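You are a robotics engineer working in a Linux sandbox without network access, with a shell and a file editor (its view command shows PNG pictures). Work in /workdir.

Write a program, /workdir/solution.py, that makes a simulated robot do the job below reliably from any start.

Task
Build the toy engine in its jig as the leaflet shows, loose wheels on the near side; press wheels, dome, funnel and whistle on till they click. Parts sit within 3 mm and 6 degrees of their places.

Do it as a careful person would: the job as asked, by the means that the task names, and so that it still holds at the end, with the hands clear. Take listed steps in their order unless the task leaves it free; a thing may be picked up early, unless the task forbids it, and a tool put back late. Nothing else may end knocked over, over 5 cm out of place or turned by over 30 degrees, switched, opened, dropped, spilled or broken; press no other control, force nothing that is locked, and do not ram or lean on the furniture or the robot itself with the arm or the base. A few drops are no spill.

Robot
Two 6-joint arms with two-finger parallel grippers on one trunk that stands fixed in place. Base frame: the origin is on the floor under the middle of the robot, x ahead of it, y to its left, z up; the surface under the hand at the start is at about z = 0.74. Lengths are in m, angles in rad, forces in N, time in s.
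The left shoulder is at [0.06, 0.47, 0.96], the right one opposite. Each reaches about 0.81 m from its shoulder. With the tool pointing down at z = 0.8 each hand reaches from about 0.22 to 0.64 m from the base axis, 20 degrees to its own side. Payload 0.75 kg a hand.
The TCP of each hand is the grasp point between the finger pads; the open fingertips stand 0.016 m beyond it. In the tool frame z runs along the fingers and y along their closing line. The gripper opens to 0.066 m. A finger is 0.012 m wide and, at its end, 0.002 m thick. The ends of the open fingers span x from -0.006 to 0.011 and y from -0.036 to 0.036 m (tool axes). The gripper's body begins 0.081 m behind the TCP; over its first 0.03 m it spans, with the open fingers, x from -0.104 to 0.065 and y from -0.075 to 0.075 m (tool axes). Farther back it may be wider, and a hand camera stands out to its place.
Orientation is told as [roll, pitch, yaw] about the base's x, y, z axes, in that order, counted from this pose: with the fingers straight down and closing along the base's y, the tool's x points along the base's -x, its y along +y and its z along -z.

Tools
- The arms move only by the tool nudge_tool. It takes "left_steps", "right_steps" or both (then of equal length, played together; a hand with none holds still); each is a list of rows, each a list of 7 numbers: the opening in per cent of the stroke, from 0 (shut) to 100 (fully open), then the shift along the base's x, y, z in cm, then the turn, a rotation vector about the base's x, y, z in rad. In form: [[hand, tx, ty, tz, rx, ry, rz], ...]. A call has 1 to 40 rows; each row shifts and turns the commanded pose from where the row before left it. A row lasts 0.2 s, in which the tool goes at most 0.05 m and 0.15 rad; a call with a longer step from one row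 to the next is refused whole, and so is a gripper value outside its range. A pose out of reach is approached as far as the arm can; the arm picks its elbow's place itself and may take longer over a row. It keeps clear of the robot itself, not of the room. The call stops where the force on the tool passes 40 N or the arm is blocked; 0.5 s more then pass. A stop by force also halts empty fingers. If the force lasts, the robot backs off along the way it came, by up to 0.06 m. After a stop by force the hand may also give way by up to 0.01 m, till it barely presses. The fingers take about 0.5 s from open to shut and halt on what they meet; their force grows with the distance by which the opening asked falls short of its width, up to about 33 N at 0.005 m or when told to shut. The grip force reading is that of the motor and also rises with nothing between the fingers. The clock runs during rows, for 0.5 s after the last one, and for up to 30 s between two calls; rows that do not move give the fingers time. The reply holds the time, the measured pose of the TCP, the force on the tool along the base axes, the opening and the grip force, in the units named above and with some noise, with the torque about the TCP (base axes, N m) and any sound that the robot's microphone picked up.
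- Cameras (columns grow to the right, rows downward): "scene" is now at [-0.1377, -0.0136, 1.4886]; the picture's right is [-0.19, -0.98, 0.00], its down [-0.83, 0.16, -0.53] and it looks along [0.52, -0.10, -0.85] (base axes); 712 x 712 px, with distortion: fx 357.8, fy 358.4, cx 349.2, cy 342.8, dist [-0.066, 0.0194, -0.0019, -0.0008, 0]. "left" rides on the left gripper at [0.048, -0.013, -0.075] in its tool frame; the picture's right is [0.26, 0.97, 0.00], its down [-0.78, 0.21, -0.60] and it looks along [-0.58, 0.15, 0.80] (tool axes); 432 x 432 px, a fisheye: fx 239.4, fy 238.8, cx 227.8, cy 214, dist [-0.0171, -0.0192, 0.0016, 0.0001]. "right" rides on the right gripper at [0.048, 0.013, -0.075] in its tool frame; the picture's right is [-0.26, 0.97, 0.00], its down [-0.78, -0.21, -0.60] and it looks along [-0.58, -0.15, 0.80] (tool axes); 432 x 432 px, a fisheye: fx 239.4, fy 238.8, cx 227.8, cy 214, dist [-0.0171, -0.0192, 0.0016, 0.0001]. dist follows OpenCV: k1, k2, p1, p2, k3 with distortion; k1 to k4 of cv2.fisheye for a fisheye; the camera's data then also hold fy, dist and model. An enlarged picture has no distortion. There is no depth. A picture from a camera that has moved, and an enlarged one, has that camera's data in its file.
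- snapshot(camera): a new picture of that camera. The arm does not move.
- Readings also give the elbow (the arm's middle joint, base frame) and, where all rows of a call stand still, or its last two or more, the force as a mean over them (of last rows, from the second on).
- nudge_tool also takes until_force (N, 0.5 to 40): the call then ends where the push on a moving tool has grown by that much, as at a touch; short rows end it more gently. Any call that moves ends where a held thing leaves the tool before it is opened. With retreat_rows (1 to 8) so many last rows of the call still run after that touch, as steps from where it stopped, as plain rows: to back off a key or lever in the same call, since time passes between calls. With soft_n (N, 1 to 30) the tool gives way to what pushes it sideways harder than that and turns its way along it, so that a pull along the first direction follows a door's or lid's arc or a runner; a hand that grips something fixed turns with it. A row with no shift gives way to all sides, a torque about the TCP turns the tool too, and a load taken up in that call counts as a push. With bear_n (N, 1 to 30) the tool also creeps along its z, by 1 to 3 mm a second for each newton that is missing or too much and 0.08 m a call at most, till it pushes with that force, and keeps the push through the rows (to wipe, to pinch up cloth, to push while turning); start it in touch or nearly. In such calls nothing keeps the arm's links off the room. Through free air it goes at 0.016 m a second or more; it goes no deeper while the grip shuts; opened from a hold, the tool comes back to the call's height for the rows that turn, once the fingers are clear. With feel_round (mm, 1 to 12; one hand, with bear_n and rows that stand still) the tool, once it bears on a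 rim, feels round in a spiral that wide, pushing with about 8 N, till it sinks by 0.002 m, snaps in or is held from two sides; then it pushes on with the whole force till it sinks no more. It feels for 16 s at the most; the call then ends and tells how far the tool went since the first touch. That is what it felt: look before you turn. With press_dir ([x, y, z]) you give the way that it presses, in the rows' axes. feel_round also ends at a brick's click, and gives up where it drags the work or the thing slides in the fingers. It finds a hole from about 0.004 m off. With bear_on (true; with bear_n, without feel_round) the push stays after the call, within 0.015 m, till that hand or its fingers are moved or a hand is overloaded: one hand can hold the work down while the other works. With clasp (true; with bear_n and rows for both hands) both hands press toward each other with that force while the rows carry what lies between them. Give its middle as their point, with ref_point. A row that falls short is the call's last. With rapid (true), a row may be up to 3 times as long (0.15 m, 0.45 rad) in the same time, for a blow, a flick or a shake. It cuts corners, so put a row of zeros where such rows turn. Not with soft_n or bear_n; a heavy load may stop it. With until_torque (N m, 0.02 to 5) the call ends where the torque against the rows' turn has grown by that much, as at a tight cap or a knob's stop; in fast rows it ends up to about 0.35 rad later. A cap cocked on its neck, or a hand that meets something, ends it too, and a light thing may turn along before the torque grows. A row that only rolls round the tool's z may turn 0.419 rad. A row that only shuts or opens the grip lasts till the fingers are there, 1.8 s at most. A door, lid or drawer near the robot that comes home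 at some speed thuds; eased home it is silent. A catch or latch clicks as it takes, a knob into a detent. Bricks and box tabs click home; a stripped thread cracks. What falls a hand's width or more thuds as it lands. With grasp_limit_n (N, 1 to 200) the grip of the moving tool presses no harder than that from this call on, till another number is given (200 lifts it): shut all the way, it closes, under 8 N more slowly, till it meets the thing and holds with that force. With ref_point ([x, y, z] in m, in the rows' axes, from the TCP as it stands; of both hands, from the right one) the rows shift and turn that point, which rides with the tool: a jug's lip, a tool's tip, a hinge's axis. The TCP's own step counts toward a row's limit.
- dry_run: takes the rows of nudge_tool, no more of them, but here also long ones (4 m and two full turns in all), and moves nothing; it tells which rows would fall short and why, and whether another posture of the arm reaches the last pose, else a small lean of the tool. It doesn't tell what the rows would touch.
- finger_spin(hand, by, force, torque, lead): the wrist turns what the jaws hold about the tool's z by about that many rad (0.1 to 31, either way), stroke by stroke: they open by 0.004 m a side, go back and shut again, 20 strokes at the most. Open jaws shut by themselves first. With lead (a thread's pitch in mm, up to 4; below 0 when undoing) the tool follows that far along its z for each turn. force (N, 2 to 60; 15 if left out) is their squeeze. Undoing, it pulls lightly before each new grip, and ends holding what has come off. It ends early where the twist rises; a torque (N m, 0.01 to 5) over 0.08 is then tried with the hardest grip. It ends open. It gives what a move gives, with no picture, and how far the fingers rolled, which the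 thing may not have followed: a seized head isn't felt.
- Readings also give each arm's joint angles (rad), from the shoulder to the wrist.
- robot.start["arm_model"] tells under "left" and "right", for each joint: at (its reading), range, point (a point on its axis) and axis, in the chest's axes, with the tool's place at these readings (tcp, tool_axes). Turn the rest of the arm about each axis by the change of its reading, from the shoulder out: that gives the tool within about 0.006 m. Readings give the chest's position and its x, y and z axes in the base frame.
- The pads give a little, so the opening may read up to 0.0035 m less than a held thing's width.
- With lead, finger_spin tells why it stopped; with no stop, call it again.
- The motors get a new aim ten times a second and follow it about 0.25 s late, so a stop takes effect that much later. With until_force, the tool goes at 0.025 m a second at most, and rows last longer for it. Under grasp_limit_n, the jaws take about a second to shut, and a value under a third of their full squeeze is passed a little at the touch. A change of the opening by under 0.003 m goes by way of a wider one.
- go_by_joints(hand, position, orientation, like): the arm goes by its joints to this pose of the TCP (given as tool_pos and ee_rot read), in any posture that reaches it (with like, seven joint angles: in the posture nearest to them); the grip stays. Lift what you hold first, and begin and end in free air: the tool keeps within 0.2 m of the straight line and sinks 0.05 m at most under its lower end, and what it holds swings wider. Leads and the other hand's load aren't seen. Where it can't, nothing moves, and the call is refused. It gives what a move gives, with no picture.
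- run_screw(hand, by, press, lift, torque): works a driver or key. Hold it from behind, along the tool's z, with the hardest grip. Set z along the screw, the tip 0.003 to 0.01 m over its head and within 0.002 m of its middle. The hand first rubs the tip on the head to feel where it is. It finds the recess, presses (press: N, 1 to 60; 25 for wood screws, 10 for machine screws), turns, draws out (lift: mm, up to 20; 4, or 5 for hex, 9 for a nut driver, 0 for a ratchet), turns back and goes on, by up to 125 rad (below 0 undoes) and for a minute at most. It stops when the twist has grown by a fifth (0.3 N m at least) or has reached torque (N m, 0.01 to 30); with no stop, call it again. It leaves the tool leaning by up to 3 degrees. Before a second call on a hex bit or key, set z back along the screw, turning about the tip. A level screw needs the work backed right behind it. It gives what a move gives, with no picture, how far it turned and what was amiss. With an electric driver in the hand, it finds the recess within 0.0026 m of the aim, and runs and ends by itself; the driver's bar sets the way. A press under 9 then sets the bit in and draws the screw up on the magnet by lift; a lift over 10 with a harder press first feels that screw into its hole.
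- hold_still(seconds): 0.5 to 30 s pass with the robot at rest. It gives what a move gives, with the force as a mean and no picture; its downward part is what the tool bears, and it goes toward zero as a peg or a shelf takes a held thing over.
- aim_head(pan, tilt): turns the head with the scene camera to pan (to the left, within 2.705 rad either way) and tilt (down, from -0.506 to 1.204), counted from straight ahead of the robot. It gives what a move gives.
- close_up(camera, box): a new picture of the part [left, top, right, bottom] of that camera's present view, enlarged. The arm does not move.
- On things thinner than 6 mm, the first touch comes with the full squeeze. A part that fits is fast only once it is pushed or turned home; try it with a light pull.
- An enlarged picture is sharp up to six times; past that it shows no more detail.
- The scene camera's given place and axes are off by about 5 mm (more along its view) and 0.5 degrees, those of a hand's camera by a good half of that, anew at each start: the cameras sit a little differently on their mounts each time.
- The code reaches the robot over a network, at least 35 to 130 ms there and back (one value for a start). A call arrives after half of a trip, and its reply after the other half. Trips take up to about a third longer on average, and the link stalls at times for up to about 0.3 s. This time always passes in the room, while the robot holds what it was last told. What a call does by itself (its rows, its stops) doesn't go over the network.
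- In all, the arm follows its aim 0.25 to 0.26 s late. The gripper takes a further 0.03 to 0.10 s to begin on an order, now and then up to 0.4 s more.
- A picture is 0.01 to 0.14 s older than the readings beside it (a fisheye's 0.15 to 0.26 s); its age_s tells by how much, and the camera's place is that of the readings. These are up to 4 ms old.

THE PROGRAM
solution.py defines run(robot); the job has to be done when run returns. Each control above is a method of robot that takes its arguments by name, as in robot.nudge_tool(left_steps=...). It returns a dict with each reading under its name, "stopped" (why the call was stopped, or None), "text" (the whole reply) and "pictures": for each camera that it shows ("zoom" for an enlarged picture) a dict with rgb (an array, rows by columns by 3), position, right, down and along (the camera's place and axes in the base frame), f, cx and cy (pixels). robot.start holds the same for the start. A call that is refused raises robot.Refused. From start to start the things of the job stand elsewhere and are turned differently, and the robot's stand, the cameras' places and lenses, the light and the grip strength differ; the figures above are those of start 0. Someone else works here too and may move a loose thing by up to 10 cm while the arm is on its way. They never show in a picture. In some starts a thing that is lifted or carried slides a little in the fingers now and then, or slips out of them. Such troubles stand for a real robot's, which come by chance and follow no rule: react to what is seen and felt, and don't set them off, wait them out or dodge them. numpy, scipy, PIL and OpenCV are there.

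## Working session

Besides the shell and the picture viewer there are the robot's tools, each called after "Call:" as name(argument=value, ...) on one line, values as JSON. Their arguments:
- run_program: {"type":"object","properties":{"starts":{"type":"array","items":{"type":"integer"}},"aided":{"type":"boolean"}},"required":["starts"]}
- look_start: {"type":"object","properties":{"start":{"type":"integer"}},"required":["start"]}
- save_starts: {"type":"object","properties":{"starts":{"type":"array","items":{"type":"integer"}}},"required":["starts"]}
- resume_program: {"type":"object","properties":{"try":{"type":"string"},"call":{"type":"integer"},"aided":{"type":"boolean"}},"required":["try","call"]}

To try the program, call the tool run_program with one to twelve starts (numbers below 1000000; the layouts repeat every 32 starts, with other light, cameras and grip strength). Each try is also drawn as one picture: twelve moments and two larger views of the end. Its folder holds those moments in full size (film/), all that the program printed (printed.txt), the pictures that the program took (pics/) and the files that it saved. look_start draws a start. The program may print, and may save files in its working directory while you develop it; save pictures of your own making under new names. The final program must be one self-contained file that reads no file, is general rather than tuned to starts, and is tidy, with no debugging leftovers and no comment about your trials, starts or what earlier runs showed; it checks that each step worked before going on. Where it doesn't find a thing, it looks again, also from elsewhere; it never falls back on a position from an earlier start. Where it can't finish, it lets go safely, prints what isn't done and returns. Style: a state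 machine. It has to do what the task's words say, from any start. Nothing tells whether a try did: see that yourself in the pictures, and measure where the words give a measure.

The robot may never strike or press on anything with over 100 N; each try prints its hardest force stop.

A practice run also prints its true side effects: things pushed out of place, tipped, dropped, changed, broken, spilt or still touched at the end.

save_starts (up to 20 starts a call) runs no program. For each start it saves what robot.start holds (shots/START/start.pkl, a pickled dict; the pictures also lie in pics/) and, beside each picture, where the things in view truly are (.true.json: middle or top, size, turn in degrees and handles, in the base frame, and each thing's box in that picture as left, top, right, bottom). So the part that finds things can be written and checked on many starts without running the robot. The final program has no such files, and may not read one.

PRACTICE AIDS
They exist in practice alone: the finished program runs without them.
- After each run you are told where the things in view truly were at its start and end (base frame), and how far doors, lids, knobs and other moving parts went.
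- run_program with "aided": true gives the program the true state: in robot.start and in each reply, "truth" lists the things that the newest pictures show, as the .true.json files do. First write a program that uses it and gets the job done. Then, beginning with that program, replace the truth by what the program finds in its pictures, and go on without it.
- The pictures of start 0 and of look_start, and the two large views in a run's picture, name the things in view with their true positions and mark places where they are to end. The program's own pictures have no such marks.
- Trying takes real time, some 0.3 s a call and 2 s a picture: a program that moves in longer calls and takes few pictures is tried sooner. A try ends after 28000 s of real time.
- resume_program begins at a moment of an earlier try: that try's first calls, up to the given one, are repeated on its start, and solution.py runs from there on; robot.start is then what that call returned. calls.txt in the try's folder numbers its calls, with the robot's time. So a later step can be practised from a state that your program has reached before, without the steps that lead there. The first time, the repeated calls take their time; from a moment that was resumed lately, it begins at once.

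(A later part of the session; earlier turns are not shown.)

```bash
cd /workdir; cat src/f_world.py src/h_eyes.py
```

```text
# ----------------------------------------------------------------------------- the table

class Thing:
    """One part, where it is believed to be.

    On the engine it has the step that put it there, and it is home once it has clicked or is known to be right down."""

    def __init__(self, kind, place, step=None):
        self.kind, self.pose, self.step, self.home, self.relays, self.presses = kind, place, step, False, 0, 0

    @property
    def bodies(self):
        return self.kind.bodies(self.pose)

    @property
    def middle(self):
        return apply(self.pose, self.kind.middle)

    @property
    def upright(self):
        return (abs(self.pose[2, 2]) if self.kind.flips else self.pose[2, 2]) > 0.95

    @property
    def propped(self):
        """Whether it lies as it only can when it leans on something."""
        ups = (self.pose @ self.kind.symmetries)[:, 2, :3]
        return max((ups @ rest[2, :3]).max() for rest in self.kind.rests) < (0.99 if self.kind.round else 0.998)

    def doubt(self, shift, height, turn):
        """Its likely motions on the table; one that leans may also tilt."""
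        tilt = turn * self.propped
        return spread_of((shift, shift, max(height, 0.01 * tilt)), (tilt, tilt, 0 if self.kind.round and self.upright and not tilt else turn))


class World:
    """The jig, the leaflet and the parts that have been found."""

    def __init__(self):
        self.jig, self.leaflet, self.things = None, None, []

    def fixtures(self):
        leaflet = [] if self.leaflet is None else [Body(LEAFLET, self.leaflet, "white")]
        return [Body(STAND, np.eye(4), "black")] + leaflet

    def engine(self, without=None):
        return [Body(JIG, self.jig, "wood")] + [body for thing in self.things if thing.step and thing is not without
                                                for body in thing.bodies]

    def engine_before(self, step):
        """The engine as it will stand when a step's turn has come."""
        return [Body(JIG, self.jig, "wood")] + [body for done in STEPS[:STEPS.index(step)] for body in done.kind.bodies(self.jig @ done.place)]

    def part_of(self, step):
        return next((thing for thing in self.things if thing.step is step), None)

    def in_line(self, kind, step):
        """The part of a kind that is on the engine in line with a step's place."""
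        return first(thing for thing in self.things if thing.kind is kind and thing.step and thing.step.y == step.y)

    @property
    def next_step(self):
        return next(filter(self.lacks, STEPS), None)

    def lacks(self, step):
        return self.part_of(step) is None

    def loose_things(self):
        return [thing for thing in self.things if not thing.step]

    def unsecured(self):
        """The parts on the engine that are not home yet, axles last."""
        return sorted((thing for thing in self.things if thing.step and not thing.home), key=lambda thing: (thing.kind is AXLE, abs(thing.step.y)))

    def loose(self, without=None):
        return [body for thing in self.loose_things() if thing is not without for body in thing.bodies]

    def bodies(self, without=None):
        return self.fixtures() + self.engine(without) + self.loose(without)

    def missing(self):
        """The kinds of the parts that have not been found, one entry a part."""
        return list((Counter(step.kind for step in STEPS) - Counter(thing.kind for thing in self.things)).elements())

    def surplus(self, kind):
        return sum(thing.kind is kind for thing in self.things) > sum(step.kind is kind for step in STEPS)

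    def mat_points(self):
        return self.jig[:3, 3] + np.mgrid[-0.2:0.2:0.008, -0.55:0.55:0.008, 0:1].reshape(3, -1).T


class Ground:
    """Views from one eye, laid flat on a stretch of the table, in which parts are found by their colours."""

    STEP = 1.5 * MM

    def __init__(self, views, low, high, known):
        self.views, self.eye, self.low = views, views[0].eye, np.asarray(low, float)
        rows, columns = np.mgrid[low[0]:high[0]:self.STEP, low[1]:high[1]:self.STEP]
        grid = np.stack([rows, columns, np.full(rows.shape, TABLE)], -1)
        self.open = np.zeros(rows.shape, np.uint8)
        self.chances = {colour: np.zeros(rows.shape, np.float32) for colour in COLOURS[1:]}
        for view in views:
            pixels = view.project(grid)
            fresh = view.shows(pixels, 2) & (self.open == 0)
            self.open[fresh] = 1
            for colour, chance in self.chances.items():
                chance[fresh] = sample(view.chance(colour), pixels[fresh])
        self.guesses = {}
        self.cover(known)

    def cells(self, points):
        """The column and row on which the eye sees each point."""
        drop = np.maximum(self.eye[2] - points[:, 2:], 0.01)
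        return ((self.eye + (points - self.eye) * (self.eye[2] - TABLE) / drop)[:, :2] - self.low)[:, ::-1] / self.STEP

    def paint(self, canvas, body, value, origin=(0, 0)):
        for corners in body.shape.corners:
            outline = cv2.convexHull(((self.cells(apply(body.pose, corners)) - origin) * 8).round().astype(np.int32))
            cv2.fillConvexPoly(canvas, outline, value, shift=3)

    def cover(self, bodies):
        """Leaves out what these bodies hide."""
        hidden = np.zeros_like(self.open)
        for body in bodies:
            self.paint(hidden, body, 1)
        self.open &= 1 - cv2.dilate(hidden, np.ones((3, 3), np.uint8))

    def hidden(self, thing):
        """Whether most of a part would not show."""
        mask = np.zeros_like(self.open)
        for body in thing.bodies:
            self.paint(mask, body, 1)
        return (mask & self.open).sum() <= 0.5 * mask.sum()

    def patches(self, colour):
        mask = cv2.morphologyEx((self.chances[colour] > 0.5) * self.open, cv2.MORPH_OPEN, np.ones((3, 3), np.uint8))
        return [tuple(stats) for stats in cv2.connectedComponentsWithStats(mask)[2][1:] if 35 < stats[4] < 30000]

    def fit(self, kind, place, patch):
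        """Slides the part's silhouette over a patch. Gives the area explained, its share of the whole, and the pose."""
        cells = self.cells(apply(place, kind.corners))
        origin = np.floor(cells.min(0)) - 4
        labels = np.zeros((np.ceil(cells.max(0)) + 5 - origin).astype(int)[::-1], np.uint8)
        for label, body in enumerate(kind.bodies(place), 1):
            self.paint(labels, body, label, origin)
        around = cv2.dilate(labels, np.ones((7, 7), np.uint8)).astype(bool) & (labels == 0)
        margin = np.maximum(np.array(labels.shape[::-1]) - patch[2:4], 0) + 5
        corner, size = np.array(patch[:2]) - margin, np.array(patch[2:4]) + 2 * margin

        def window(image):
            return cv2.warpAffine(image, np.c_[np.eye(2), -corner], tuple(map(int, size)), flags=cv2.INTER_NEAREST)

        def slide(image, template):
            return cv2.matchTemplate(image, template.astype(np.float32), cv2.TM_CCORR)

        seen = window(self.open).astype(np.float32)
        gain = -slide(seen * window(self.chances[kind.colour]), around)
        for label, (_, colour) in enumerate(kind.pieces, 1):
            gain += slide(seen * (1.7 * window(self.chances[colour]) - 0.7), labels == label)
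        _, best, _, at = cv2.minMaxLoc(gain)
        share = best / max(slide(seen, labels > 0)[at[::-1]], 0.5 * np.count_nonzero(labels))
        nearer = 1 - kind.height / 2 / (self.eye[2] - TABLE)
        return best, share, shifted(place, np.r_[(corner + at - origin)[::-1] * self.STEP * nearer, 0])

    def guess(self, kind, patch, fallen):
        """The best fit to a patch for each way that the part can lie, the best first; standing is likelier."""
        if (kind, patch, fallen) not in self.guesses:
            centre = np.r_[self.low + (np.array(patch[:2]) + np.array(patch[2:4]) / 2)[::-1] * self.STEP, TABLE]
            centre[:2] += (self.eye - centre)[:2] * kind.height / 2 / (self.eye[2] - TABLE)
            count = 6 if kind is CAB else 30 if kind is PLATE else 12
            upright, fits = [0] if kind.round else np.arange(count) * 2 * np.pi / kind.turns / count, []
            for k, lie in enumerate(kind.lies if fallen else kind.lies[:1]):
                places = [pose(centre, rot(Z * yaw)) @ lie for yaw in (np.arange(24) * np.pi / 12 if k else upright)]
                area, share, place = self.fit(kind, max((self.fit(kind, place, patch) for place in places), key=lambda fit: fit[0])[2], patch)
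                fits.append((area * (0.9 if k else 1), share, place))
            self.guesses[kind, patch, fallen] = sorted(fits, key=lambda fit: -fit[0])
        return self.guesses[kind, patch, fallen]

    def match(self, thing, hiders):
        views = [view for view in self.views if view.shows(view.project(thing.middle), -20)]
        return Match(views or self.views, thing.bodies, hiders, thing.middle, thing.doubt(3 * MM, 0, 0.1))

    def confirms(self, thing, hiders):
        """Whether a part still lies where it was."""
        match = self.match(thing, hiders)
        return match.score > 0.62 and np.abs(match.amounts).max() < 2.5

    def find(self, kinds, hiders, fallen=False):
        """The parts of these kinds that show, best explained first, each confirmed by its edges."""
        kinds, found, refused = list(kinds), [], set()
        while True:
            guesses = [(*self.guess(kind, patch, fallen)[0][:2], kind, patch) for kind in dict.fromkeys(kinds)
                       for patch in self.patches(kind.colour) if (kind, patch) not in refused]
            guesses = [guess for guess in guesses if guess[1] > 0.3]
            if not guesses:
                return found
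            most, _, kind, patch = max(guesses, key=lambda guess: guess[0] * guess[1])
            things = [Thing(kind, place) for area, _, place in self.guess(kind, patch, fallen) if area > 0.6 * most]
            matches = [(self.match(thing, hiders + [body for other in found for body in other.bodies]), thing) for thing in things]
            match, thing = max(matches, key=lambda pair: pair[0].score + 0.06 * pair[1].upright - 0.06 * pair[1].propped)
            if match.score < 0.62:
                refused.add((kind, patch))
                continue
            thing.pose = match.motion @ thing.pose
            found.append(thing)
            kinds.remove(kind)
            self.cover(thing.bodies)


# ----------------------------------------------------------------------------- seeing

class Bore:
    """A wheel seen so closely that it hides everything but what shows through its hole."""

    colour, margin = "wood", 0.0

    def __init__(self, place):
        self.pose = place

    def hides(self, eye, points, skin=0):
        eye, points = apply(inv(self.pose), eye), apply(inv(self.pose), points)
        crossings = [eye + (points - eye) * ((depth - eye[2]) / (points - eye)[:, 2:]).clip(0, 1) for depth in (0.7 * MM, 11.3 * MM)]
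        return np.linalg.norm(np.array(crossings)[..., :2], axis=-1).max(0) > 4.15 * MM


class Eyes:
    """Keeps the world up to date with the head camera and the hands' cameras."""

    def __init__(self, link, world):
        self.link, self.world, self.mats = link, world, {hand: [] for hand in HANDS}

    def head_view(self):
        view = View(self.link.call("snapshot", camera="scene")["pictures"]["scene"])
        view.balance(self.world.mat_points())
        return view

    def enlarged(self, camera, whole, point, radius):
        """A camera's enlarged view of a ball about a point."""
        half = np.clip(whole.focal[0] * radius / norm(point - whole.eye), 36, whole.size.min() / 2)
        u, v = whole.project(point).clip(half, whole.size - half)
        box = [int(u - half), int(v - half), int(u + half), int(v + half)]
        view = View(self.link.call("close_up", camera=camera, box=box)["pictures"]["zoom"])
        view.pose, view.mat, view.fingers = whole.pose @ inv(whole.given) @ view.pose, whole.mat, whole.fingers
        if camera == "scene":
            view.balance(self.world.mat_points(), whole.mat)
        return view

    def find_jig(self):
        """Finds the jig where the head looks, and the leaflet behind it. Tells whether the jig was there."""
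        world, ahead = self.world, 0.7 * self.link.readings["head pan, tilt"][0]
        world.jig = pose((0.48, ahead, TABLE))
        whole = self.head_view()
        for offset in (0, 0.08, -0.08, 0.18, -0.18):
            world.jig = pose((0.48, ahead + offset, TABLE))
            world.jig = Match([whole], world.engine(), [], world.jig[:3, 3], spread_of((0.05, 0.05, 0), (0, 0, 0.03))).motion @ world.jig
            close = self.enlarged("scene", whole, world.jig[:3, 3] + Z * 0.05, 0.19)
            match = Match([close], world.engine(), [], world.jig[:3, 3], spread_of((0.005, 0.005, 0), (0, 0, 0.02)))
            if match.score > 0.6:
                world.jig = match.motion @ world.jig
                break
        else:
            return False
        guesses = [shifted(world.jig, np.array([x, y, 0])) for x in (0.2, 0.3) for y in (-0.07, 0.07)]
        matches = [(Match([whole], [Body(LEAFLET, guess, "white")], world.engine(), guess[:3, 3],
                          spread_of((0.04, 0.04, 0), (0, 0, 0.15))), guess) for guess in guesses]
        match, guess = max(matches, key=lambda pair: pair[0].score)
        world.leaflet = match.motion @ guess
        return True

    def survey(self, fallen):
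        """Checks each loose part with the head camera, and looks for those that are not where they were."""
        world, whole, jig = self.world, self.head_view(), self.world.jig[:3, 3]
        doubtful = self.review(whole) if fallen else []
        views = [self.enlarged("scene", whole, np.array([x, jig[1] + y, TABLE]), radius)
                 for x, radius in ((0.63, 0.25), (0.36, 0.26)) for y in (0, 0.38, -0.38)]
        ground = Ground(views, jig[:2] - (0.245, 0.62), jig[:2] + (0.37, 0.62), world.fixtures() + world.engine())
        unseen = [thing for thing in world.loose_things() if ground.hidden(thing)]
        gone = [thing for thing in world.loose_things() if thing not in unseen and not ground.confirms(thing, world.bodies(thing))]
        world.things = [thing for thing in world.things if thing not in gone + unseen]
        ground.cover(world.loose())
        for thing in ground.find(world.missing() + [thing.kind for thing in doubtful], world.bodies(), fallen):
            thing.relays = max([other.relays for other in gone if other.kind is thing.kind], default=0)
            if not any(other.kind is thing.kind and norm(other.middle - thing.middle) < 0.025 for other in unseen):
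                world.things.append(thing)
        for thing in doubtful:
            if world.surplus(thing.kind):
                world.things.remove(thing)
        for thing in unseen:
            if thing.kind in world.missing() and all(norm(thing.middle - other.middle) > 0.02 for other in world.things):
                world.things.append(thing)

    def engine_view(self, whole):
        """The head camera's enlarged view of the engine, laid onto the jig."""
        world = self.world
        view = self.enlarged("scene", whole, world.jig[:3, 3] + Z * 0.07, 0.15)
        match = Match([view], world.engine()[:1], world.engine()[1:] + world.loose(), world.jig[:3, 3] + Z * 0.04, spread_of(4 * MM, 0.008))
        if match.score > 0.5:
            view.pose = inv(match.motion) @ view.pose
        return view

    def review(self, whole):
        """Drops the parts that are not home and no longer show on the engine. Gives the others, least clearly seen first."""
        world, view = self.world, self.engine_view(whole)
        scores = {thing: self.sight_seated(view, thing) for thing in world.unsecured()
                  if not (thing.kind is AXLE and world.in_line(WHEEL, thing.step))}
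        world.things = [thing for thing in world.things if scores.get(thing, 1)]
        return sorted(filter(scores.get, scores), key=scores.get)

    def sight_lost(self, step):
        """Sees whether a part that is nowhere on the table has fallen into its place."""
        thing = Thing(step.kind, self.world.jig @ step.place, step)
        if self.sight_seated(self.engine_view(self.head_view()), thing):
            self.world.things.append(thing)

    def hand_view(self, arm):
        self.link.call("hold_still", seconds=0.5)
        arm.read()
        view = View(self.link.call("snapshot", camera=arm.hand)["pictures"][arm.hand])
        view.ride(arm)
        if len(self.mats[arm.hand]) < 7:
            view.balance(self.world.mat_points())
            self.mats[arm.hand].append(view.mat)
        view.balance(self.world.mat_points(), np.median(self.mats[arm.hand], 0))
        return view

    def sight_engine(self, arm, view, without=None):
        """Matches the engine and learns from it. Gives the motion from where it is believed to be to where it is seen."""
        doubt = 2 * arm.calibration.camera_doubt(arm.hand, arm.q) + np.diag(np.repeat([0.8 * MM, 0.003], 3) ** 2)
        match = Match([view], self.world.engine(without), view.fingers + self.world.loose() + (without.bodies if without else []),
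                      view.eye, np.linalg.cholesky(doubt))
        if match.score < 0.55 or match.count < 40:
            return None
        seen = inv(match.motion) @ view.pose
        arm.calibration.add_sighting(arm.hand, arm.q, seen, match.covariance)
        view.ride(arm)
        return view.pose @ inv(seen)

    @staticmethod
    def sight_fingers(arm, view):
        """Learns the camera's mount from how it sees the fingers."""
        view.pose = arm.calibration.mount(arm.hand)
        match = Match([view], finger_bodies(np.eye(4), arm.gap), [], view.eye, spread_of(3 * MM, 0.005))
        if match.score > 0.6:
            arm.calibration.add_mount(arm.hand, inv(match.motion) @ view.pose, match.covariance)

    def locate(self, view, thing, spread, least=0.62, farthest=np.inf):
        """Matches a part where it is believed to be. Tells how well it shows there; zero if it does not."""
        match = Match([view], thing.bodies, view.fingers + self.world.bodies(thing), thing.middle, spread)
        if match.score < least or match.count < 12 or np.abs(match.amounts).max() > farthest:
            return 0.0
        thing.pose = match.motion @ thing.pose
        return match.score

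    def sight_seated(self, view, thing):
        """Matches a part on the engine, in its place or short of it. Tells how well it shows."""
        if thing.kind is AXLE:
            return self.sight_axle(view, thing, 0.55 if view.fisheye else 0.68)
        place, entry = self.world.jig @ thing.step.place, self.world.jig[:3, :3] @ thing.step.entry
        spreads = [(2, 0.6, 0.8)] if thing.kind is WHEEL else [(1.3, 0.8, 1.5), (1.3, 0.8, 7)]
        seen = first(self.locate(view, thing, spread_of(np.array(spread) * MM, 0), 0.6, farthest=3.5) for spread in spreads)
        thing.pose = shifted(thing.pose, np.cross(entry, np.cross(entry, thing.middle - apply(place, thing.kind.middle))))
        return seen or 0.0

    def locate_loose(self, arm, view, thing, shift, turn):
        height = np.sqrt(arm.calibration.camera_doubt(arm.hand, arm.q)[2, 2] + (0.5 * MM) ** 2)
        return self.locate(view, thing, thing.doubt(shift, height, turn))

    def search(self, view, point, radius, kinds, fallen, without=None):
        """The parts of some kinds that a hand's view shows about a point, beside those that are known."""
        known = view.fingers + self.world.bodies(without)
        return Ground([view], point[:2] - radius, point[:2] + radius, known).find(kinds, known, fallen)

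    def sight_held(self, view, load):
        """Matches the part in the fingers, as it was taken or as it has slid since. Tells whether it was there."""
        tool, kind = load.arm.tool, load.thing.kind
        place = tool @ inv(load.taken)

        def match(slide, swing, tilt):
            spread = np.kron(np.eye(2), tool[:3, :3]) @ spread_of((slide, 0.4 * MM, slide), (tilt, swing, tilt))
            if kind is AXLE:
                spread[:3] -= 0.9 * np.outer(place[:3, 2], place[:3, 2]) @ spread[:3]
            return Match([view], kind.bodies(place), view.fingers + self.world.bodies(load.thing),
                         apply(tool, (PAD_MIDDLE, 0, FINGERTIP - 3 * MM)), spread, plain=kind is AXLE)

        least, steady = 0.45 if kind is AXLE else 0.6, match(0.5 * MM, 0.008, 0.005)
        slid = max((match(*sizes) for sizes in ((1.5 * MM, 0.03, 0.015), (5 * MM, 0.2, 0.02))),
                   key=lambda option: option.score) if steady.score < 0.85 else steady
        best = slid if slid.score > (steady.score + 0.15 if steady.score > least else least + 0.05) else steady
        if best.score > (least if kind is AXLE or best is not steady else 0.8):
            load.hold = inv(best.motion @ place) @ tool
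            load.taken = load.taken if best is steady else load.hold
        return best.score > least

    def sight_axle(self, view, axle, least):
        """Matches an axle's shaft in its slot, where it tips over the chassis' far edge. Tells how well it shows."""
        motions = np.array([[0.6 * MM, 0, 0, 0, 0, 0], [0.7 * MM, 0, 0, 0, 0.045, 0], [0, 0.4 * MM, 0, 0, 0, 0],
                            [0, 0, 0, 0, 0, 0.01], [0, 0, 0.2 * MM, 0, 0, 0]]).T
        match = Match([view], axle.bodies[1:], view.fingers + self.world.bodies(axle),
                      apply(self.world.jig, (0.02, axle.step.y, 0.028)), np.kron(np.eye(2), self.world.jig[:3, :3]) @ motions, plain=True)
        if match.score < least:
            return 0.0
        axle.pose = match.motion @ axle.pose
        return match.score

    def sight_through_wheel(self, load, axle):
        """Matches the held wheel's hole and the axle's end that shows in it. Tells whether that end was there."""
        view = self.enlarged(load.arm.hand, self.hand_view(load.arm), apply(load.place, WHEEL.middle), 0.013)
        hole = Match([view], [Body(WHEEL_FACE, load.place, "red")], [], load.place[:3, 3], spread_of(0.6 * MM, 0), plain=True)
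        if hole.score > 0.5:
            load.hold = inv(hole.motion @ load.place) @ load.arm.tool
        end = Match([view], axle.bodies[1:], [Bore(load.place)], apply(axle.pose, Z * AXLE.height),
                    spread_of((0.2 * MM, 0.8 * MM, 1.2 * MM), 0), plain=True)
        if end.score > 0.4:
            axle.pose = end.motion @ axle.pose
        return end.score > 0.4
```

```bash
cd /workdir; cat src/g_plan.py
```

```text
# ----------------------------------------------------------------------------- planning

PARKING = {hand: pose((0.25, side * 0.55, 1.12), DOWN) for hand, side in zip(HANDS, (1, -1))}
LEANS = (0, 12, 24, 30, 36, 45, 54, 63, 78, 90, 102, 117, 126, 135, 145, 160, 180)
BACK = pose(-Z * 0.03)
LIFT = 0.04
FOREARM_CLUSTER = Cluster([Body(Shape().box((-35, 35), (-35, 35), (-300, 0)), np.eye(4))])


def hand_bodies(tool, gap):
    return finger_bodies(tool, gap) + [Body(PALM, tool)]


@functools.cache
def hand_cluster(gap_in_mm):
    return Cluster(hand_bodies(np.eye(4), gap_in_mm * MM))


@functools.cache
def finger_cluster(side):
    return Cluster([Body(FINGERS[side], np.eye(4))])


@functools.cache
def part_cluster(kind):
    return Cluster(kind.bodies(np.eye(4)))


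HAND_CORNERS = hand_cluster(50).corners[ConvexHull(hand_cluster(50).corners).vertices]


class Grasp:
    """Where the hand is in a part's frame, how wide it is on its way there, and how wide once it lets go."""

    def __init__(self, tool, width, opening, lean=0.0, cost=0.0):
        self.tool, self.width, self.opening, self.lean, self.cost = tool, width, opening, lean, cost
        self.release = min(opening, max(width + 4 * MM, opening - 7 * MM))

    @property
    def sliding(self):
        """The same grasp where the table bears the part's weight."""
        return Grasp(self.tool, self.width, self.opening, self.lean)

    def slid(self, tool):
        return Grasp(tool, self.width, self.opening, self.lean, self.cost)


def grasp_at(kind, grip, lean, skew=0.0, roll=0.0):
    """A grip taken with the hand leaning about the closing line; None unless just the pads touch the part."""
    part, across = part_cluster(kind), np.cross(grip.closing, Z)
    askew = rot(Z * skew) @ rot(across * roll)
    closing, along = askew @ grip.closing, askew @ rot(grip.closing * lean) @ -Z
    turn = np.c_[np.cross(closing, along), closing, along]
    point = grip.point(lean) + Z * (len(grip.band) - 1) * grip.width / 2 * abs(np.tan(roll))
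    tool = pose(point - turn @ (PAD_MIDDLE, 0, FINGERTIP - grip.depth), turn)

    def clear(gap, back):
        return part.clearance(hand_cluster(round(gap / MM)), tool @ pose(-Z * back), 0.01) > 1.4 * MM

    def touches(side):
        return part.clearance(finger_cluster(side), shifted(tool, Z * 2 * MM) @ pose(Y * side * (grip.width / 2 - 3 * MM)), 0.01) < 0

    openings = np.minimum(grip.width + np.array([11, 18, 25]) * MM, FULL_GAP)
    opening = next((gap for gap in openings if all(clear(gap - 2 * MM, back) for back in (0, 0.008, 0.018, 0.03))), None)
    if opening and (all(map(touches, FINGERS)) if skew or roll else clear(grip.width + 4 * MM, 0)):
        return Grasp(tool, grip.width, opening, lean, grip.cost + 3 * np.hypot(skew, roll))


@functools.cache
def grasps_of(kind):
    leans = {side * lean for lean in LEANS for side in (1, -1) if lean < (110 if kind.flips else 180)} | {0 if kind.flips else 180}
    rolls = (0, 18 * DEG, -18 * DEG) if kind in (BOILER, SMOKEBOX) else (0,)
    return list(filter(None, (grasp_at(kind, grip, lean * DEG, 0, roll) for grip in kind.grips for lean in sorted(leans) for roll in rolls
                              if not roll or grip.closing is Y)))


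@functools.cache
def askew_grasps_of(kind):
    """Grasps that are not square to the part's faces: good enough to fetch it from the edge of the reach."""
    skews, rolls = ((0, 9, -9), (0, 5.5, -5.5)) if kind is PLATE else ((0, 14, -14, 26, -26), (0, 10, -10, 24, -24))
    angles = itertools.product((24, -24, 36, -36, 45, -45, 54, -54), skews[:1 if kind.round else None], rolls)
    return list(filter(None, (grasp_at(kind, grip, *np.radians(turns)) for turns in angles for grip in kind.grips
                              if 0 < np.hypot(*turns[1:]) < 30)))


def strain(q):
    """A cost for postures near the joints' limits or with a stretched elbow; infinite out of reach."""
    room = np.minimum(q - JOINT_RANGE[0], JOINT_RANGE[1] - q) - (0.12, 0.025, 0.27, 0.12, 0.1, 0.12)
    cost = (np.maximum(0, 1 - room / (0.3, 0.12, 0.5, 0.8, 0.35, 0.6)) ** 2) @ (1, 1, 4, 1, 1.5, 1)
    return np.where((room > 0).all(-1), cost + 0.05 * np.abs(q[..., 5]), np.inf)


def lean_costs(tools):
    """A cost for a leaning hand; infinite where it lies nearly flat or touches the table."""
    lean = np.arccos(np.clip(-tools[..., 2, 2], -1, 1))
    height = (tools[..., 2, :3] @ HAND_CORNERS.T).min(-1) + tools[..., 2, 3] - TABLE
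    return np.where((lean < 72 * DEG) & (height > 1.1 * MM), (lean / 0.8) ** 2, np.inf)


def slant_costs(tools):
    """A cost for a camera that sees what the fingers hold from the side rather than from above."""
    slant = np.arccos(-tools[..., 2, :3] @ unit(PADS - CAMERA_MOUNTS["left"][:3, 3] * (1, 0, 1)))
    return (np.maximum(0, slant - 40 * DEG) / (18 * DEG)) ** 2


def posture_costs(arm, tools, lift):
    """What poses of the hand cost on a bare table, if it also has to get to where the lift takes it."""
    costs = lean_costs(tools)
    possible = np.isfinite(costs)
    costs[possible] += np.maximum(strain(arm.reach(tools[possible])), 0.5 * strain(arm.reach(pose(lift) @ tools[possible])))
    return costs


class Choice:
    """A pose of a part at which an arm can hold it with a grasp."""

    def __init__(self, cost, arm, grasp, place):
        self.cost, self.arm, self.grasp, self.place = cost, arm, grasp, place
        self.tool = place @ grasp.tool


class Options:
    """The ways to hold a part at one of some poses, by pairs of an arm and a grasp.

    Each pair has a cheap lower bound on its cost; its clearance is only worked out when asked for."""

    def __init__(self, planner, pairs, places, lift, fitting):
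        self.planner, self.pairs, self.places, self.lift, self.fitting = planner, pairs, places, lift, fitting
        self.costs = np.array([[grasp.cost / 2] * len(places) for _, grasp in pairs])
        for arm in planner.arms:
            if own := [k for k, pair in enumerate(pairs) if pair[0] is arm]:
                self.costs[own] += posture_costs(arm, places @ np.array([[pairs[k][1].tool] for k in own]), lift)
        self.bounds, self.choices = self.costs.min(1), {}

    def charge(self, costs):
        self.costs += costs
        self.bounds = self.costs.min(1)

    def sweep(self, choice):
        """The hand's gap and its poses at the part, on its way back, and on its way in from the side."""
        tools = [choice.tool, choice.tool @ BACK] + ([] if self.lift[2] else [shifted(choice.tool, self.lift)])
        return choice.grasp.release if self.fitting else choice.grasp.opening, tools

    def best(self, k):
        if k not in self.choices:
            (arm, grasp), best = self.pairs[k], Choice(np.inf, *self.pairs[k], self.places[0])
            for i in np.argsort(self.costs[k]):
                if self.costs[k, i] >= best.cost:
                    break
                choice = Choice(self.costs[k, i], arm, grasp, self.places[i])
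                choice.cost += self.planner.crowding(arm, *self.sweep(choice))
                best = min(best, choice, key=lambda option: option.cost)
            self.choices[k] = best
        return self.choices[k]

    def ranked(self, count, extra=0.0):
        """The best few choices, each with its cost plus the extra one of its pair."""
        found, extra = [], np.broadcast_to(extra, self.bounds.shape)
        for k in np.argsort(self.bounds + extra):
            if self.bounds[k] + extra[k] >= (found[count - 1][0] if len(found) >= count else np.inf):
                break
            if np.isfinite(self.best(k).cost):
                found = sorted(found + [(self.best(k).cost + extra[k], k)])
        return [self.best(k) for _, k in found[:count]]

    def least(self):
        return min([choice.cost for choice in self.ranked(1)], default=np.inf)

    def takes(self, kind, rest):
        """The best few choices with which the part could be set down in a rest."""
        tools = pose(Z * TABLE) @ rest @ kind.symmetries @ np.array([[grasp.tool] for _, grasp in self.pairs])
        return self.ranked(10, lean_costs(tools).min(1))


class Plan:
    """A part is to be picked and then fitted for a step, or slid against a part that is to be raked out, or else set down."""

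    def __init__(self, cost, thing, pick, put, step=None, raked=None):
        self.cost, self.thing, self.pick, self.put, self.step, self.raked = cost, thing, pick, put, step, raked


def cheapest(options):
    return min((option for option in options if option and np.isfinite(option.cost)), key=lambda option: option.cost, default=None)


class Planner:
    """Chooses grasps, places and ways among some bodies that stand on the table."""

    def __init__(self, world, arms, bodies):
        self.world, self.arms, self.obstacles = world, arms, Cluster(bodies)

    def clearance(self, arm, cluster, q, limit):
        """How far the hand and the forearm keep from things, and how high the hand's lowest point is."""
        tool = arm.calibration.tool(arm.hand, q)
        forearm = pose(tool[:3, 3] - tool[:3, 2] * HAND_LENGTH, about_z(q[0]) @ about_y(q[1] + q[2]))
        room = self.obstacles.clearance(cluster, tool, limit)
        if forearm[2, 3] < TABLE + 0.3:
            room = min(room, self.obstacles.clearance(FOREARM_CLUSTER, forearm, limit))
        return room, (cluster.corners @ tool[2, :3]).min() + tool[2, 3] - TABLE

    def crowding(self, arm, gap, tools):
        """What it costs that things come near the hand in these poses; infinite if they touch."""
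        room = 0.01
        for q in arm.reach(np.array(tools)):
            room = self.clearance(arm, hand_cluster(round(gap / MM)), q, room)[0] if np.isfinite(q).all() else 0
            if room < 0.8 * MM:
                return np.inf
        return 3 * (1 - room / 0.01) ** 3

    def picks(self, kind, place, pairs=None):
        return Options(self, pairs or list(itertools.product(self.arms, grasps_of(kind))), place @ kind.symmetries, Z * LIFT, False)

    def fetches(self, thing):
        """The picks for setting a part down elsewhere: square ones, or askew ones if there is no other way."""
        picks = self.picks(thing.kind, thing.pose)
        if picks.least() > 6 and (askew := askew_grasps_of(thing.kind)):
            return self.picks(thing.kind, thing.pose, picks.pairs + list(itertools.product(self.arms, askew)))
        return picks

    def fits(self, step, pairs=None):
        pairs = pairs or list(itertools.product(self.arms, grasps_of(step.kind)))
        places = pose(Z * step.short) @ self.world.jig @ step.place @ step.kind.symmetries
        options = Options(self, pairs, places, step.entry * (step.catches[0] + 0.012 - step.short), True)
        if step.kind is WHEEL:
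            options.charge([[0 if 20 * DEG < grasp.lean < 40 * DEG else np.inf] for _, grasp in pairs])
        elif step.kind is not AXLE:
            options.charge(slant_costs(places @ np.array([[grasp.tool] for _, grasp in pairs])))
        return options

    def spots(self, kind, rest):
        """Poses at which a part can be set down clear of everything else, and what their crowding costs."""
        grid = self.world.jig[:3, 3] + np.mgrid[-0.2:0.2:0.02, -0.45:0.46:0.025, 0:1].reshape(3, -1).T
        radius = np.linalg.norm(apply(rest, kind.corners)[:, :2], axis=1).max()
        room = np.min([self.obstacles.distances(grid + Z * height) for height in (0.004, 0.11)], axis=0) - radius
        turns = [pose(rotation=rot(Z * yaw)) @ rest for yaw in np.arange(12) * np.pi / 6]
        turns = turns[:1] if kind.round and abs(rest[2, 2]) > 0.99 else turns
        free = np.flatnonzero((room > (-0.07 if kind is PLATE else 0.018)) & (grid[:, 0] > 0.25))
        free = free[::len(free) * len(turns) // 2500 + 1]
        return (np.array([pose(grid[k]) @ turn for k in free for turn in turns]).reshape(-1, 4, 4),
                np.repeat(2 * (1 - room[free].clip(0, 0.07) / 0.07) ** 2, len(turns)))

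    def relay(self, thing, takes, onward, rest):
        """A plan that sets the part down in a rest with one of the takes, where one of the onward choices gets at it."""
        kind, legs = thing.kind, [takes] + ([onward] if onward else [])
        spots, crowding = self.spots(kind, rest)
        if not takes or not len(spots):
            return None
        places = spots[:, None] @ kind.symmetries
        bounds = [np.array([end.cost + posture_costs(end.arm, places @ end.grasp.tool, Z * LIFT).min(1) for end in leg]) for leg in legs]
        totals, best = crowding + sum(bound.min(0) for bound in bounds), None
        roomy = (k for k in np.argsort(totals) if np.isfinite(totals[k]) and self.room(kind, spots[k]) > 0.014)
        for k in itertools.islice(roomy, 50):
            if best and totals[k] > best.cost - 0.1:
                break
            ways = [cheapest(Plan(leg[i].cost + at.cost, thing, leg[i], at) for i in np.argsort(bound[:, k])[:2]
                             for at in self.picks(kind, spots[k], [(leg[i].arm, leg[i].grasp)]).ranked(1))
                    for leg, bound in zip(legs, bounds)]
            if all(ways):
                best = cheapest([best, Plan(crowding[k] + sum(way.cost for way in ways), thing, ways[0].pick, ways[0].put)])
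        return best

    def direct(self, thing, puts, step=None):
        """The best plan that puts the part in place with the grasp that picks it."""
        picks, best = self.picks(thing.kind, thing.pose), None
        for k in np.argsort(picks.bounds + puts.bounds):
            if picks.bounds[k] + puts.bounds[k] >= (best.cost if best else np.inf):
                break
            if np.isfinite(picks.best(k).cost):
                best = cheapest([best, Plan(picks.best(k).cost + puts.best(k).cost, thing, picks.best(k), puts.best(k), step)])
        return best

    def room(self, kind, place):
        """How far a part at a pose keeps from things; none if its middle is too near the table's edge."""
        x, y, _ = apply(place, kind.middle) - self.world.jig[:3, 3]
        return self.obstacles.clearance(part_cluster(kind), place, 0.02) if abs(x) < 0.21 and abs(y) < 0.5 else -1.0

    def strokes(self, plate, start, thing, margin):
        """Plans that slide the footplate lengthwise from a pose, so that its end pushes a part to where it can be picked."""
        ahead = apply(inv(start), thing.middle)
        direction, pairs = start[:3, 0] * np.sign(ahead[0]), [(arm, grasp.sliding) for arm in self.arms for grasp in grasps_of(PLATE)]
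        gap = ((apply(thing.pose, thing.kind.corners) - start[:3, 3]) @ direction).min() - PLATE.corners[:, 0].max()
        shorter = np.inf
        for push in np.arange(0.04, 0.25, 0.025) if abs(ahead[1]) < 0.024 and -2 * MM < gap < 0.08 else ():
            moved, stroke = shifted(thing.pose, direction * push), direction * (gap + push)
            if min(self.room(PLATE, start), self.room(PLATE, shifted(start, stroke))) < margin or self.room(thing.kind, moved) < 2 * MM:
                return
            ends = Options(self, pairs, shifted(start, stroke) @ PLATE.symmetries, -stroke, False).ranked(1)
            if not ends:
                return
            end, fetch = ends[0], self.picks(thing.kind, moved).least()
            yield Plan(end.cost + 0.7 * fetch + 0.3 * min(shorter, 8) + 40 * abs(ahead[1]), plate,
                       Choice(end.cost, end.arm, end.grasp, shifted(end.place, -stroke)), end, raked=thing)
            shorter = fetch

    def detour(self, thing, puts):
        """The best plan that sets the part down on the way to its place, upright if one move can do that."""
        kind, picks, onward = thing.kind, self.fetches(thing), puts.ranked(6)
        rests = kind.rests[:1] + [rest for rest in kind.rests[1:] if not thing.upright and abs(rest[2, 2] - thing.pose[2, 2]) > 0.5]
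        for targets, rest in itertools.product((onward, []), rests) if onward else ():
            if relay := self.relay(thing, picks.takes(kind, rest), targets, rest):
                relay.cost += 2 + 3 * thing.relays + (0 if targets else 20)
                return relay
        return None

    def pinches(self, step):
        """The best way to pinch a wheelset: one fingertip on top of the far wheel, the other at the near hub."""
        choices = []
        for arm, lean, side in itertools.product(self.arms, np.arange(-35, 36, 5) * DEG, (1, -1)):
            turn = rot(X * lean) @ rot(-Y * 19.5 * DEG) @ rot(Z * side * np.pi / 2) @ DOWN
            tip = np.array([PAD_MIDDLE, np.sign(turn[0, 1]) * FULL_GAP / 2, FINGERTIP])
            tread = self.world.jig @ pose((0.025, step.y, AXLE_HEIGHT * MM), rot(X * lean)) @ pose(Z * 0.022)
            tool = pose(tread[:3, 3] - self.world.jig[:3, :3] @ turn @ tip, self.world.jig[:3, :3] @ turn)
            cost = posture_costs(arm, tool[None], tread[:3, 2] * 0.03)[0] + (lean / 0.6) ** 2
            if np.isfinite(cost):
                cost += self.crowding(arm, FULL_GAP, [tool, shifted(tool, tread[:3, 2] * 0.025)])
                choices.append(Choice(cost, arm, Grasp(inv(tread) @ tool, FULL_GAP, FULL_GAP), tread))
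        return cheapest(choices)

    def pokes(self, thing, hub, radius, stroke):
        """The best pose in which the shut fingers end a stroke against a part, with their tips at a radius above a hub."""
        part, options, best = Cluster(thing.bodies), [], None
        for arm, lean, tilt, quarter in itertools.product(self.arms, np.arange(-36, 37, 12) * DEG, np.arange(0, 37, 12) * DEG, range(4)):
            leaning = self.world.jig[:3, :3] @ rot(X * lean)
            turn = leaning @ rot(-Y * tilt) @ rot(Z * quarter * np.pi / 2) @ DOWN
            tool = pose(hub + leaning[:, 2] * radius - turn @ PADS, turn)
            options.append((posture_costs(arm, tool[None], Z * 0.03)[0], arm, tool))
        for cost, arm, tool in sorted(options, key=lambda option: option[0]):
            if cost >= (best.cost if best else np.inf):
                break
            backs = (back for back in np.arange(0, 0.012, 0.5 * MM)
                     if part.clearance(hand_cluster(0), shifted(tool, -unit(stroke) * back), 0.01) > 0)
            if (back := next(backs, None)) is not None:
                end = shifted(tool, -unit(stroke) * back)
                cost += (back / 0.005) ** 2 + self.crowding(arm, 0, [end, shifted(end, -stroke), shifted(end, Z * 0.03 - stroke)])
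                best = cheapest([best, Choice(cost, arm, Grasp(np.eye(4), 0, 0), end)])
        return best

    def raised(self, arm, cluster, q, level):
        """The posture in which the hand's lowest point is up at a level, drawn in as far as the reach needs."""
        tool = arm.calibration.tool(arm.hand, q)
        lift = Z * max(0, level - self.clearance(arm, cluster, q, 0)[1])
        inward = unit((SHOULDERS[arm.hand] - tool[:3, 3] + tool[:3, 2] * HAND_LENGTH) * (1, 1, 0))
        options = arm.reach(np.array([shifted(tool, lift + inward * pull) for pull in np.arange(0, 0.25, 0.01)]))
        return next((option for option in options if option[2] > min(q[2], 0.55)), q + (0, -2 * lift[2], 0, 0, 0, 0))

    def route(self, arm, cluster, goal, margin):
        """Postures that lead the hand up, over everything in between, and down to the goal."""
        def shortfall(start, end, least):
            count = int(norm((end - start) * (5, 5, 4, 2, 2, 1)) / 0.12) + 2
            rooms = [self.clearance(arm, cluster, q, least) for q in np.linspace(start, end, count)]
            return least - min(min(room, height + 0.01) for room, height in rooms) - 2 * MM

        routes, narrow = [], [self.clearance(arm, cluster, q, margin)[0] for q in (arm.q, goal)]
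        for level in (0.085, 0.13, 0.18, 0.23, 0.29):
            knots = [arm.q] + [self.raised(arm, cluster, q, level) for q in (arm.q, goal)] + [goal]
            routes.append((sum(max(0, shortfall(*leg)) for leg in zip(knots, knots[1:], (narrow[0], margin, narrow[1]))), knots[1:]))
            if routes[-1][0] == 0:
                break
        return min(routes, key=lambda route: route[0])[1]


def plan_step(world, arms, step):
    """The next thing to do for a step: fit a part, bring one into reach, or clear away what is in the way."""
    planners = {thing: Planner(world, arms, world.bodies(thing)) for thing in world.loose_things() if thing.kind is step.kind}
    best = cheapest(planner.direct(thing, planner.fits(step), step) for thing, planner in planners.items())
    for thing, planner in planners.items():
        if not best or best.cost > planner.picks(thing.kind, thing.pose).least() + planner.fits(step).least() + 3:
            best = cheapest([best, planner.detour(thing, planner.fits(step))])
    bare = Planner(world, arms, world.fixtures() + world.engine())
    for thing, planner in planners.items():
        for options in (lambda among: among.fits(step), lambda among: among.fetches(thing))[:1 if best else 2]:
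            free = options(bare)
            if options(planner).least() > free.least() + 2.5:
                gap, tools = free.sweep(free.ranked(1)[0])
                if plan := plan_clearing(world, arms, [thing], [body for tool in tools for body in hand_bodies(tool, gap)]):
                    return plan
    return best or first(plan_raking(world, arms, thing) for thing in planners if bare.fetches(thing).least() > 8)


def in_the_way(world, spared, sweep):
    """The loose parts that some bodies would touch."""
    cluster = Cluster(sweep)
    return [thing for thing in world.loose_things() if thing not in spared
            and cluster.clearance(part_cluster(thing.kind), thing.pose, 0.01) < 4 * MM]


def plan_clearing(world, arms, spared, sweep):
    """A plan that takes a loose part out of the way of some bodies."""
    shadow = [Body(body.shape, shifted(body.pose, -Z * drop)) for body in sweep for drop in (0, 0.04)]
    return first(plan_removal(world, arms, thing, shadow) for thing in in_the_way(world, spared, sweep) if thing.relays < 3)


def plan_removal(world, arms, thing, shunned=()):
    """A plan that sets a part down where it is in nobody's way and can be picked when its turn comes."""
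    picks, step = Planner(world, arms, world.bodies(thing)).fetches(thing), last_step(thing.kind)
    onward = Planner(world, arms, world.fixtures() + world.engine_before(step)).fits(step).ranked(6)
    apron = [Body(APRON, world.jig)] if any(map(world.lacks, STEPS[:6])) else []
    later = Planner(world, arms, world.bodies(thing) + world.engine_before(step) + apron + list(shunned))
    return first(later.relay(thing, picks.takes(thing.kind, rest), targets, rest) for rest in thing.kind.rests for targets in (onward, []))


def plan_unloading(world, arms, thing, take):
    """A plan that sets down a held part: so that it stands if that can be done, or else just as it hangs."""
    planner, hanging = Planner(world, arms, world.bodies(thing)), thing.kind.resting(thing.pose)
    rests = thing.kind.rests + [shifted(hanging, Z * height) for height in (0, 0.008, 0.02)]
    return first(planner.relay(thing, [take], [], rest) for rest in rests)


def plan_raking(world, arms, thing):
    """The next thing to do so that the footplate pushes a part out of where no hand gets at it."""
    plate = first(other for other in world.loose_things() if other.kind is PLATE and other is not thing and other.upright)
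    if not plate or thing.relays > 3:
        return None
    bare = Planner(world, arms, world.fixtures() + world.engine())
    stuck = [other for other in world.loose_things() if other is thing or bare.fetches(other).least() > 8]
    crowded = Planner(world, arms, world.fixtures() + world.engine() + [body for other in stuck for body in other.bodies])
    plans = [(plan.cost - 3, True, plan) for plan in bare.strokes(plate, plate.pose, thing, 2 * MM)]
    for side, turn, aside in itertools.product((1, -1), np.arange(-36, 37, 12) * DEG, (0, 0.016, -0.016)):
        line = pose(np.r_[thing.middle[:2], TABLE], rot(Z * (side * np.pi / 2 + turn)))
        starts = (line @ pose((-back, aside, 0)) for back in np.arange(0.14, 0.24, 0.01))
        if (start := next((start for start in starts if crowded.room(PLATE, start) > 0.008), None)) is not None:
            plans += [(plan.cost, False, plan) for plan in bare.strokes(plate, start, thing, 0.007)]
    ranking = []
    for cost, ready, plan in sorted((row for row in plans if np.isfinite(row[0])), key=lambda row: row[0])[:40]:
        strokes = np.linspace(0, plan.put.place[:3, 3] - plan.pick.place[:3, 3], 5)
        sweep = [body for stroke in strokes for body in hand_bodies(shifted(plan.pick.tool, stroke), FULL_GAP)
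                 + PLATE.bodies(shifted(plan.pick.place, stroke)) + thing.kind.bodies(shifted(thing.pose, stroke))]
        blockers = in_the_way(world, stuck + [plate], sweep)
        ranking.append((cost + 1.5 * len(blockers), ready, plan, sweep if blockers else None))
    planner = Planner(world, arms, world.bodies(plate))
    return first(plan_clearing(world, arms, stuck + [plate], sweep) if sweep else plan if ready
                 else first(way(plate, planner.picks(PLATE, plan.pick.place)) for way in (planner.direct, planner.detour))
                 for _, ready, plan, sweep in sorted(ranking, key=lambda row: row[0])[:12])


def plan_ahead(world, arms, step):
    """A plan that fetches a part from where the growing engine would shut it in, while the footplate is still at hand."""
    now = Planner(world, arms, world.fixtures() + world.engine())
    for thing in world.loose_things():
        if thing.kind is not step.kind and thing.relays < 3:
            later = Planner(world, arms, world.fixtures() + world.engine_before(last_step(thing.kind))).picks(thing.kind, thing.pose).least()
            if later > 2 and later > min(now.picks(thing.kind, thing.pose).least() + 2, 8):
                plan = plan_removal(world, arms, thing) if later > 8 or not thing.relays else None
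                if plan := plan or later > 8 and step.kind is PLATE and plan_raking(world, arms, thing):
                    return plan
    return None
```

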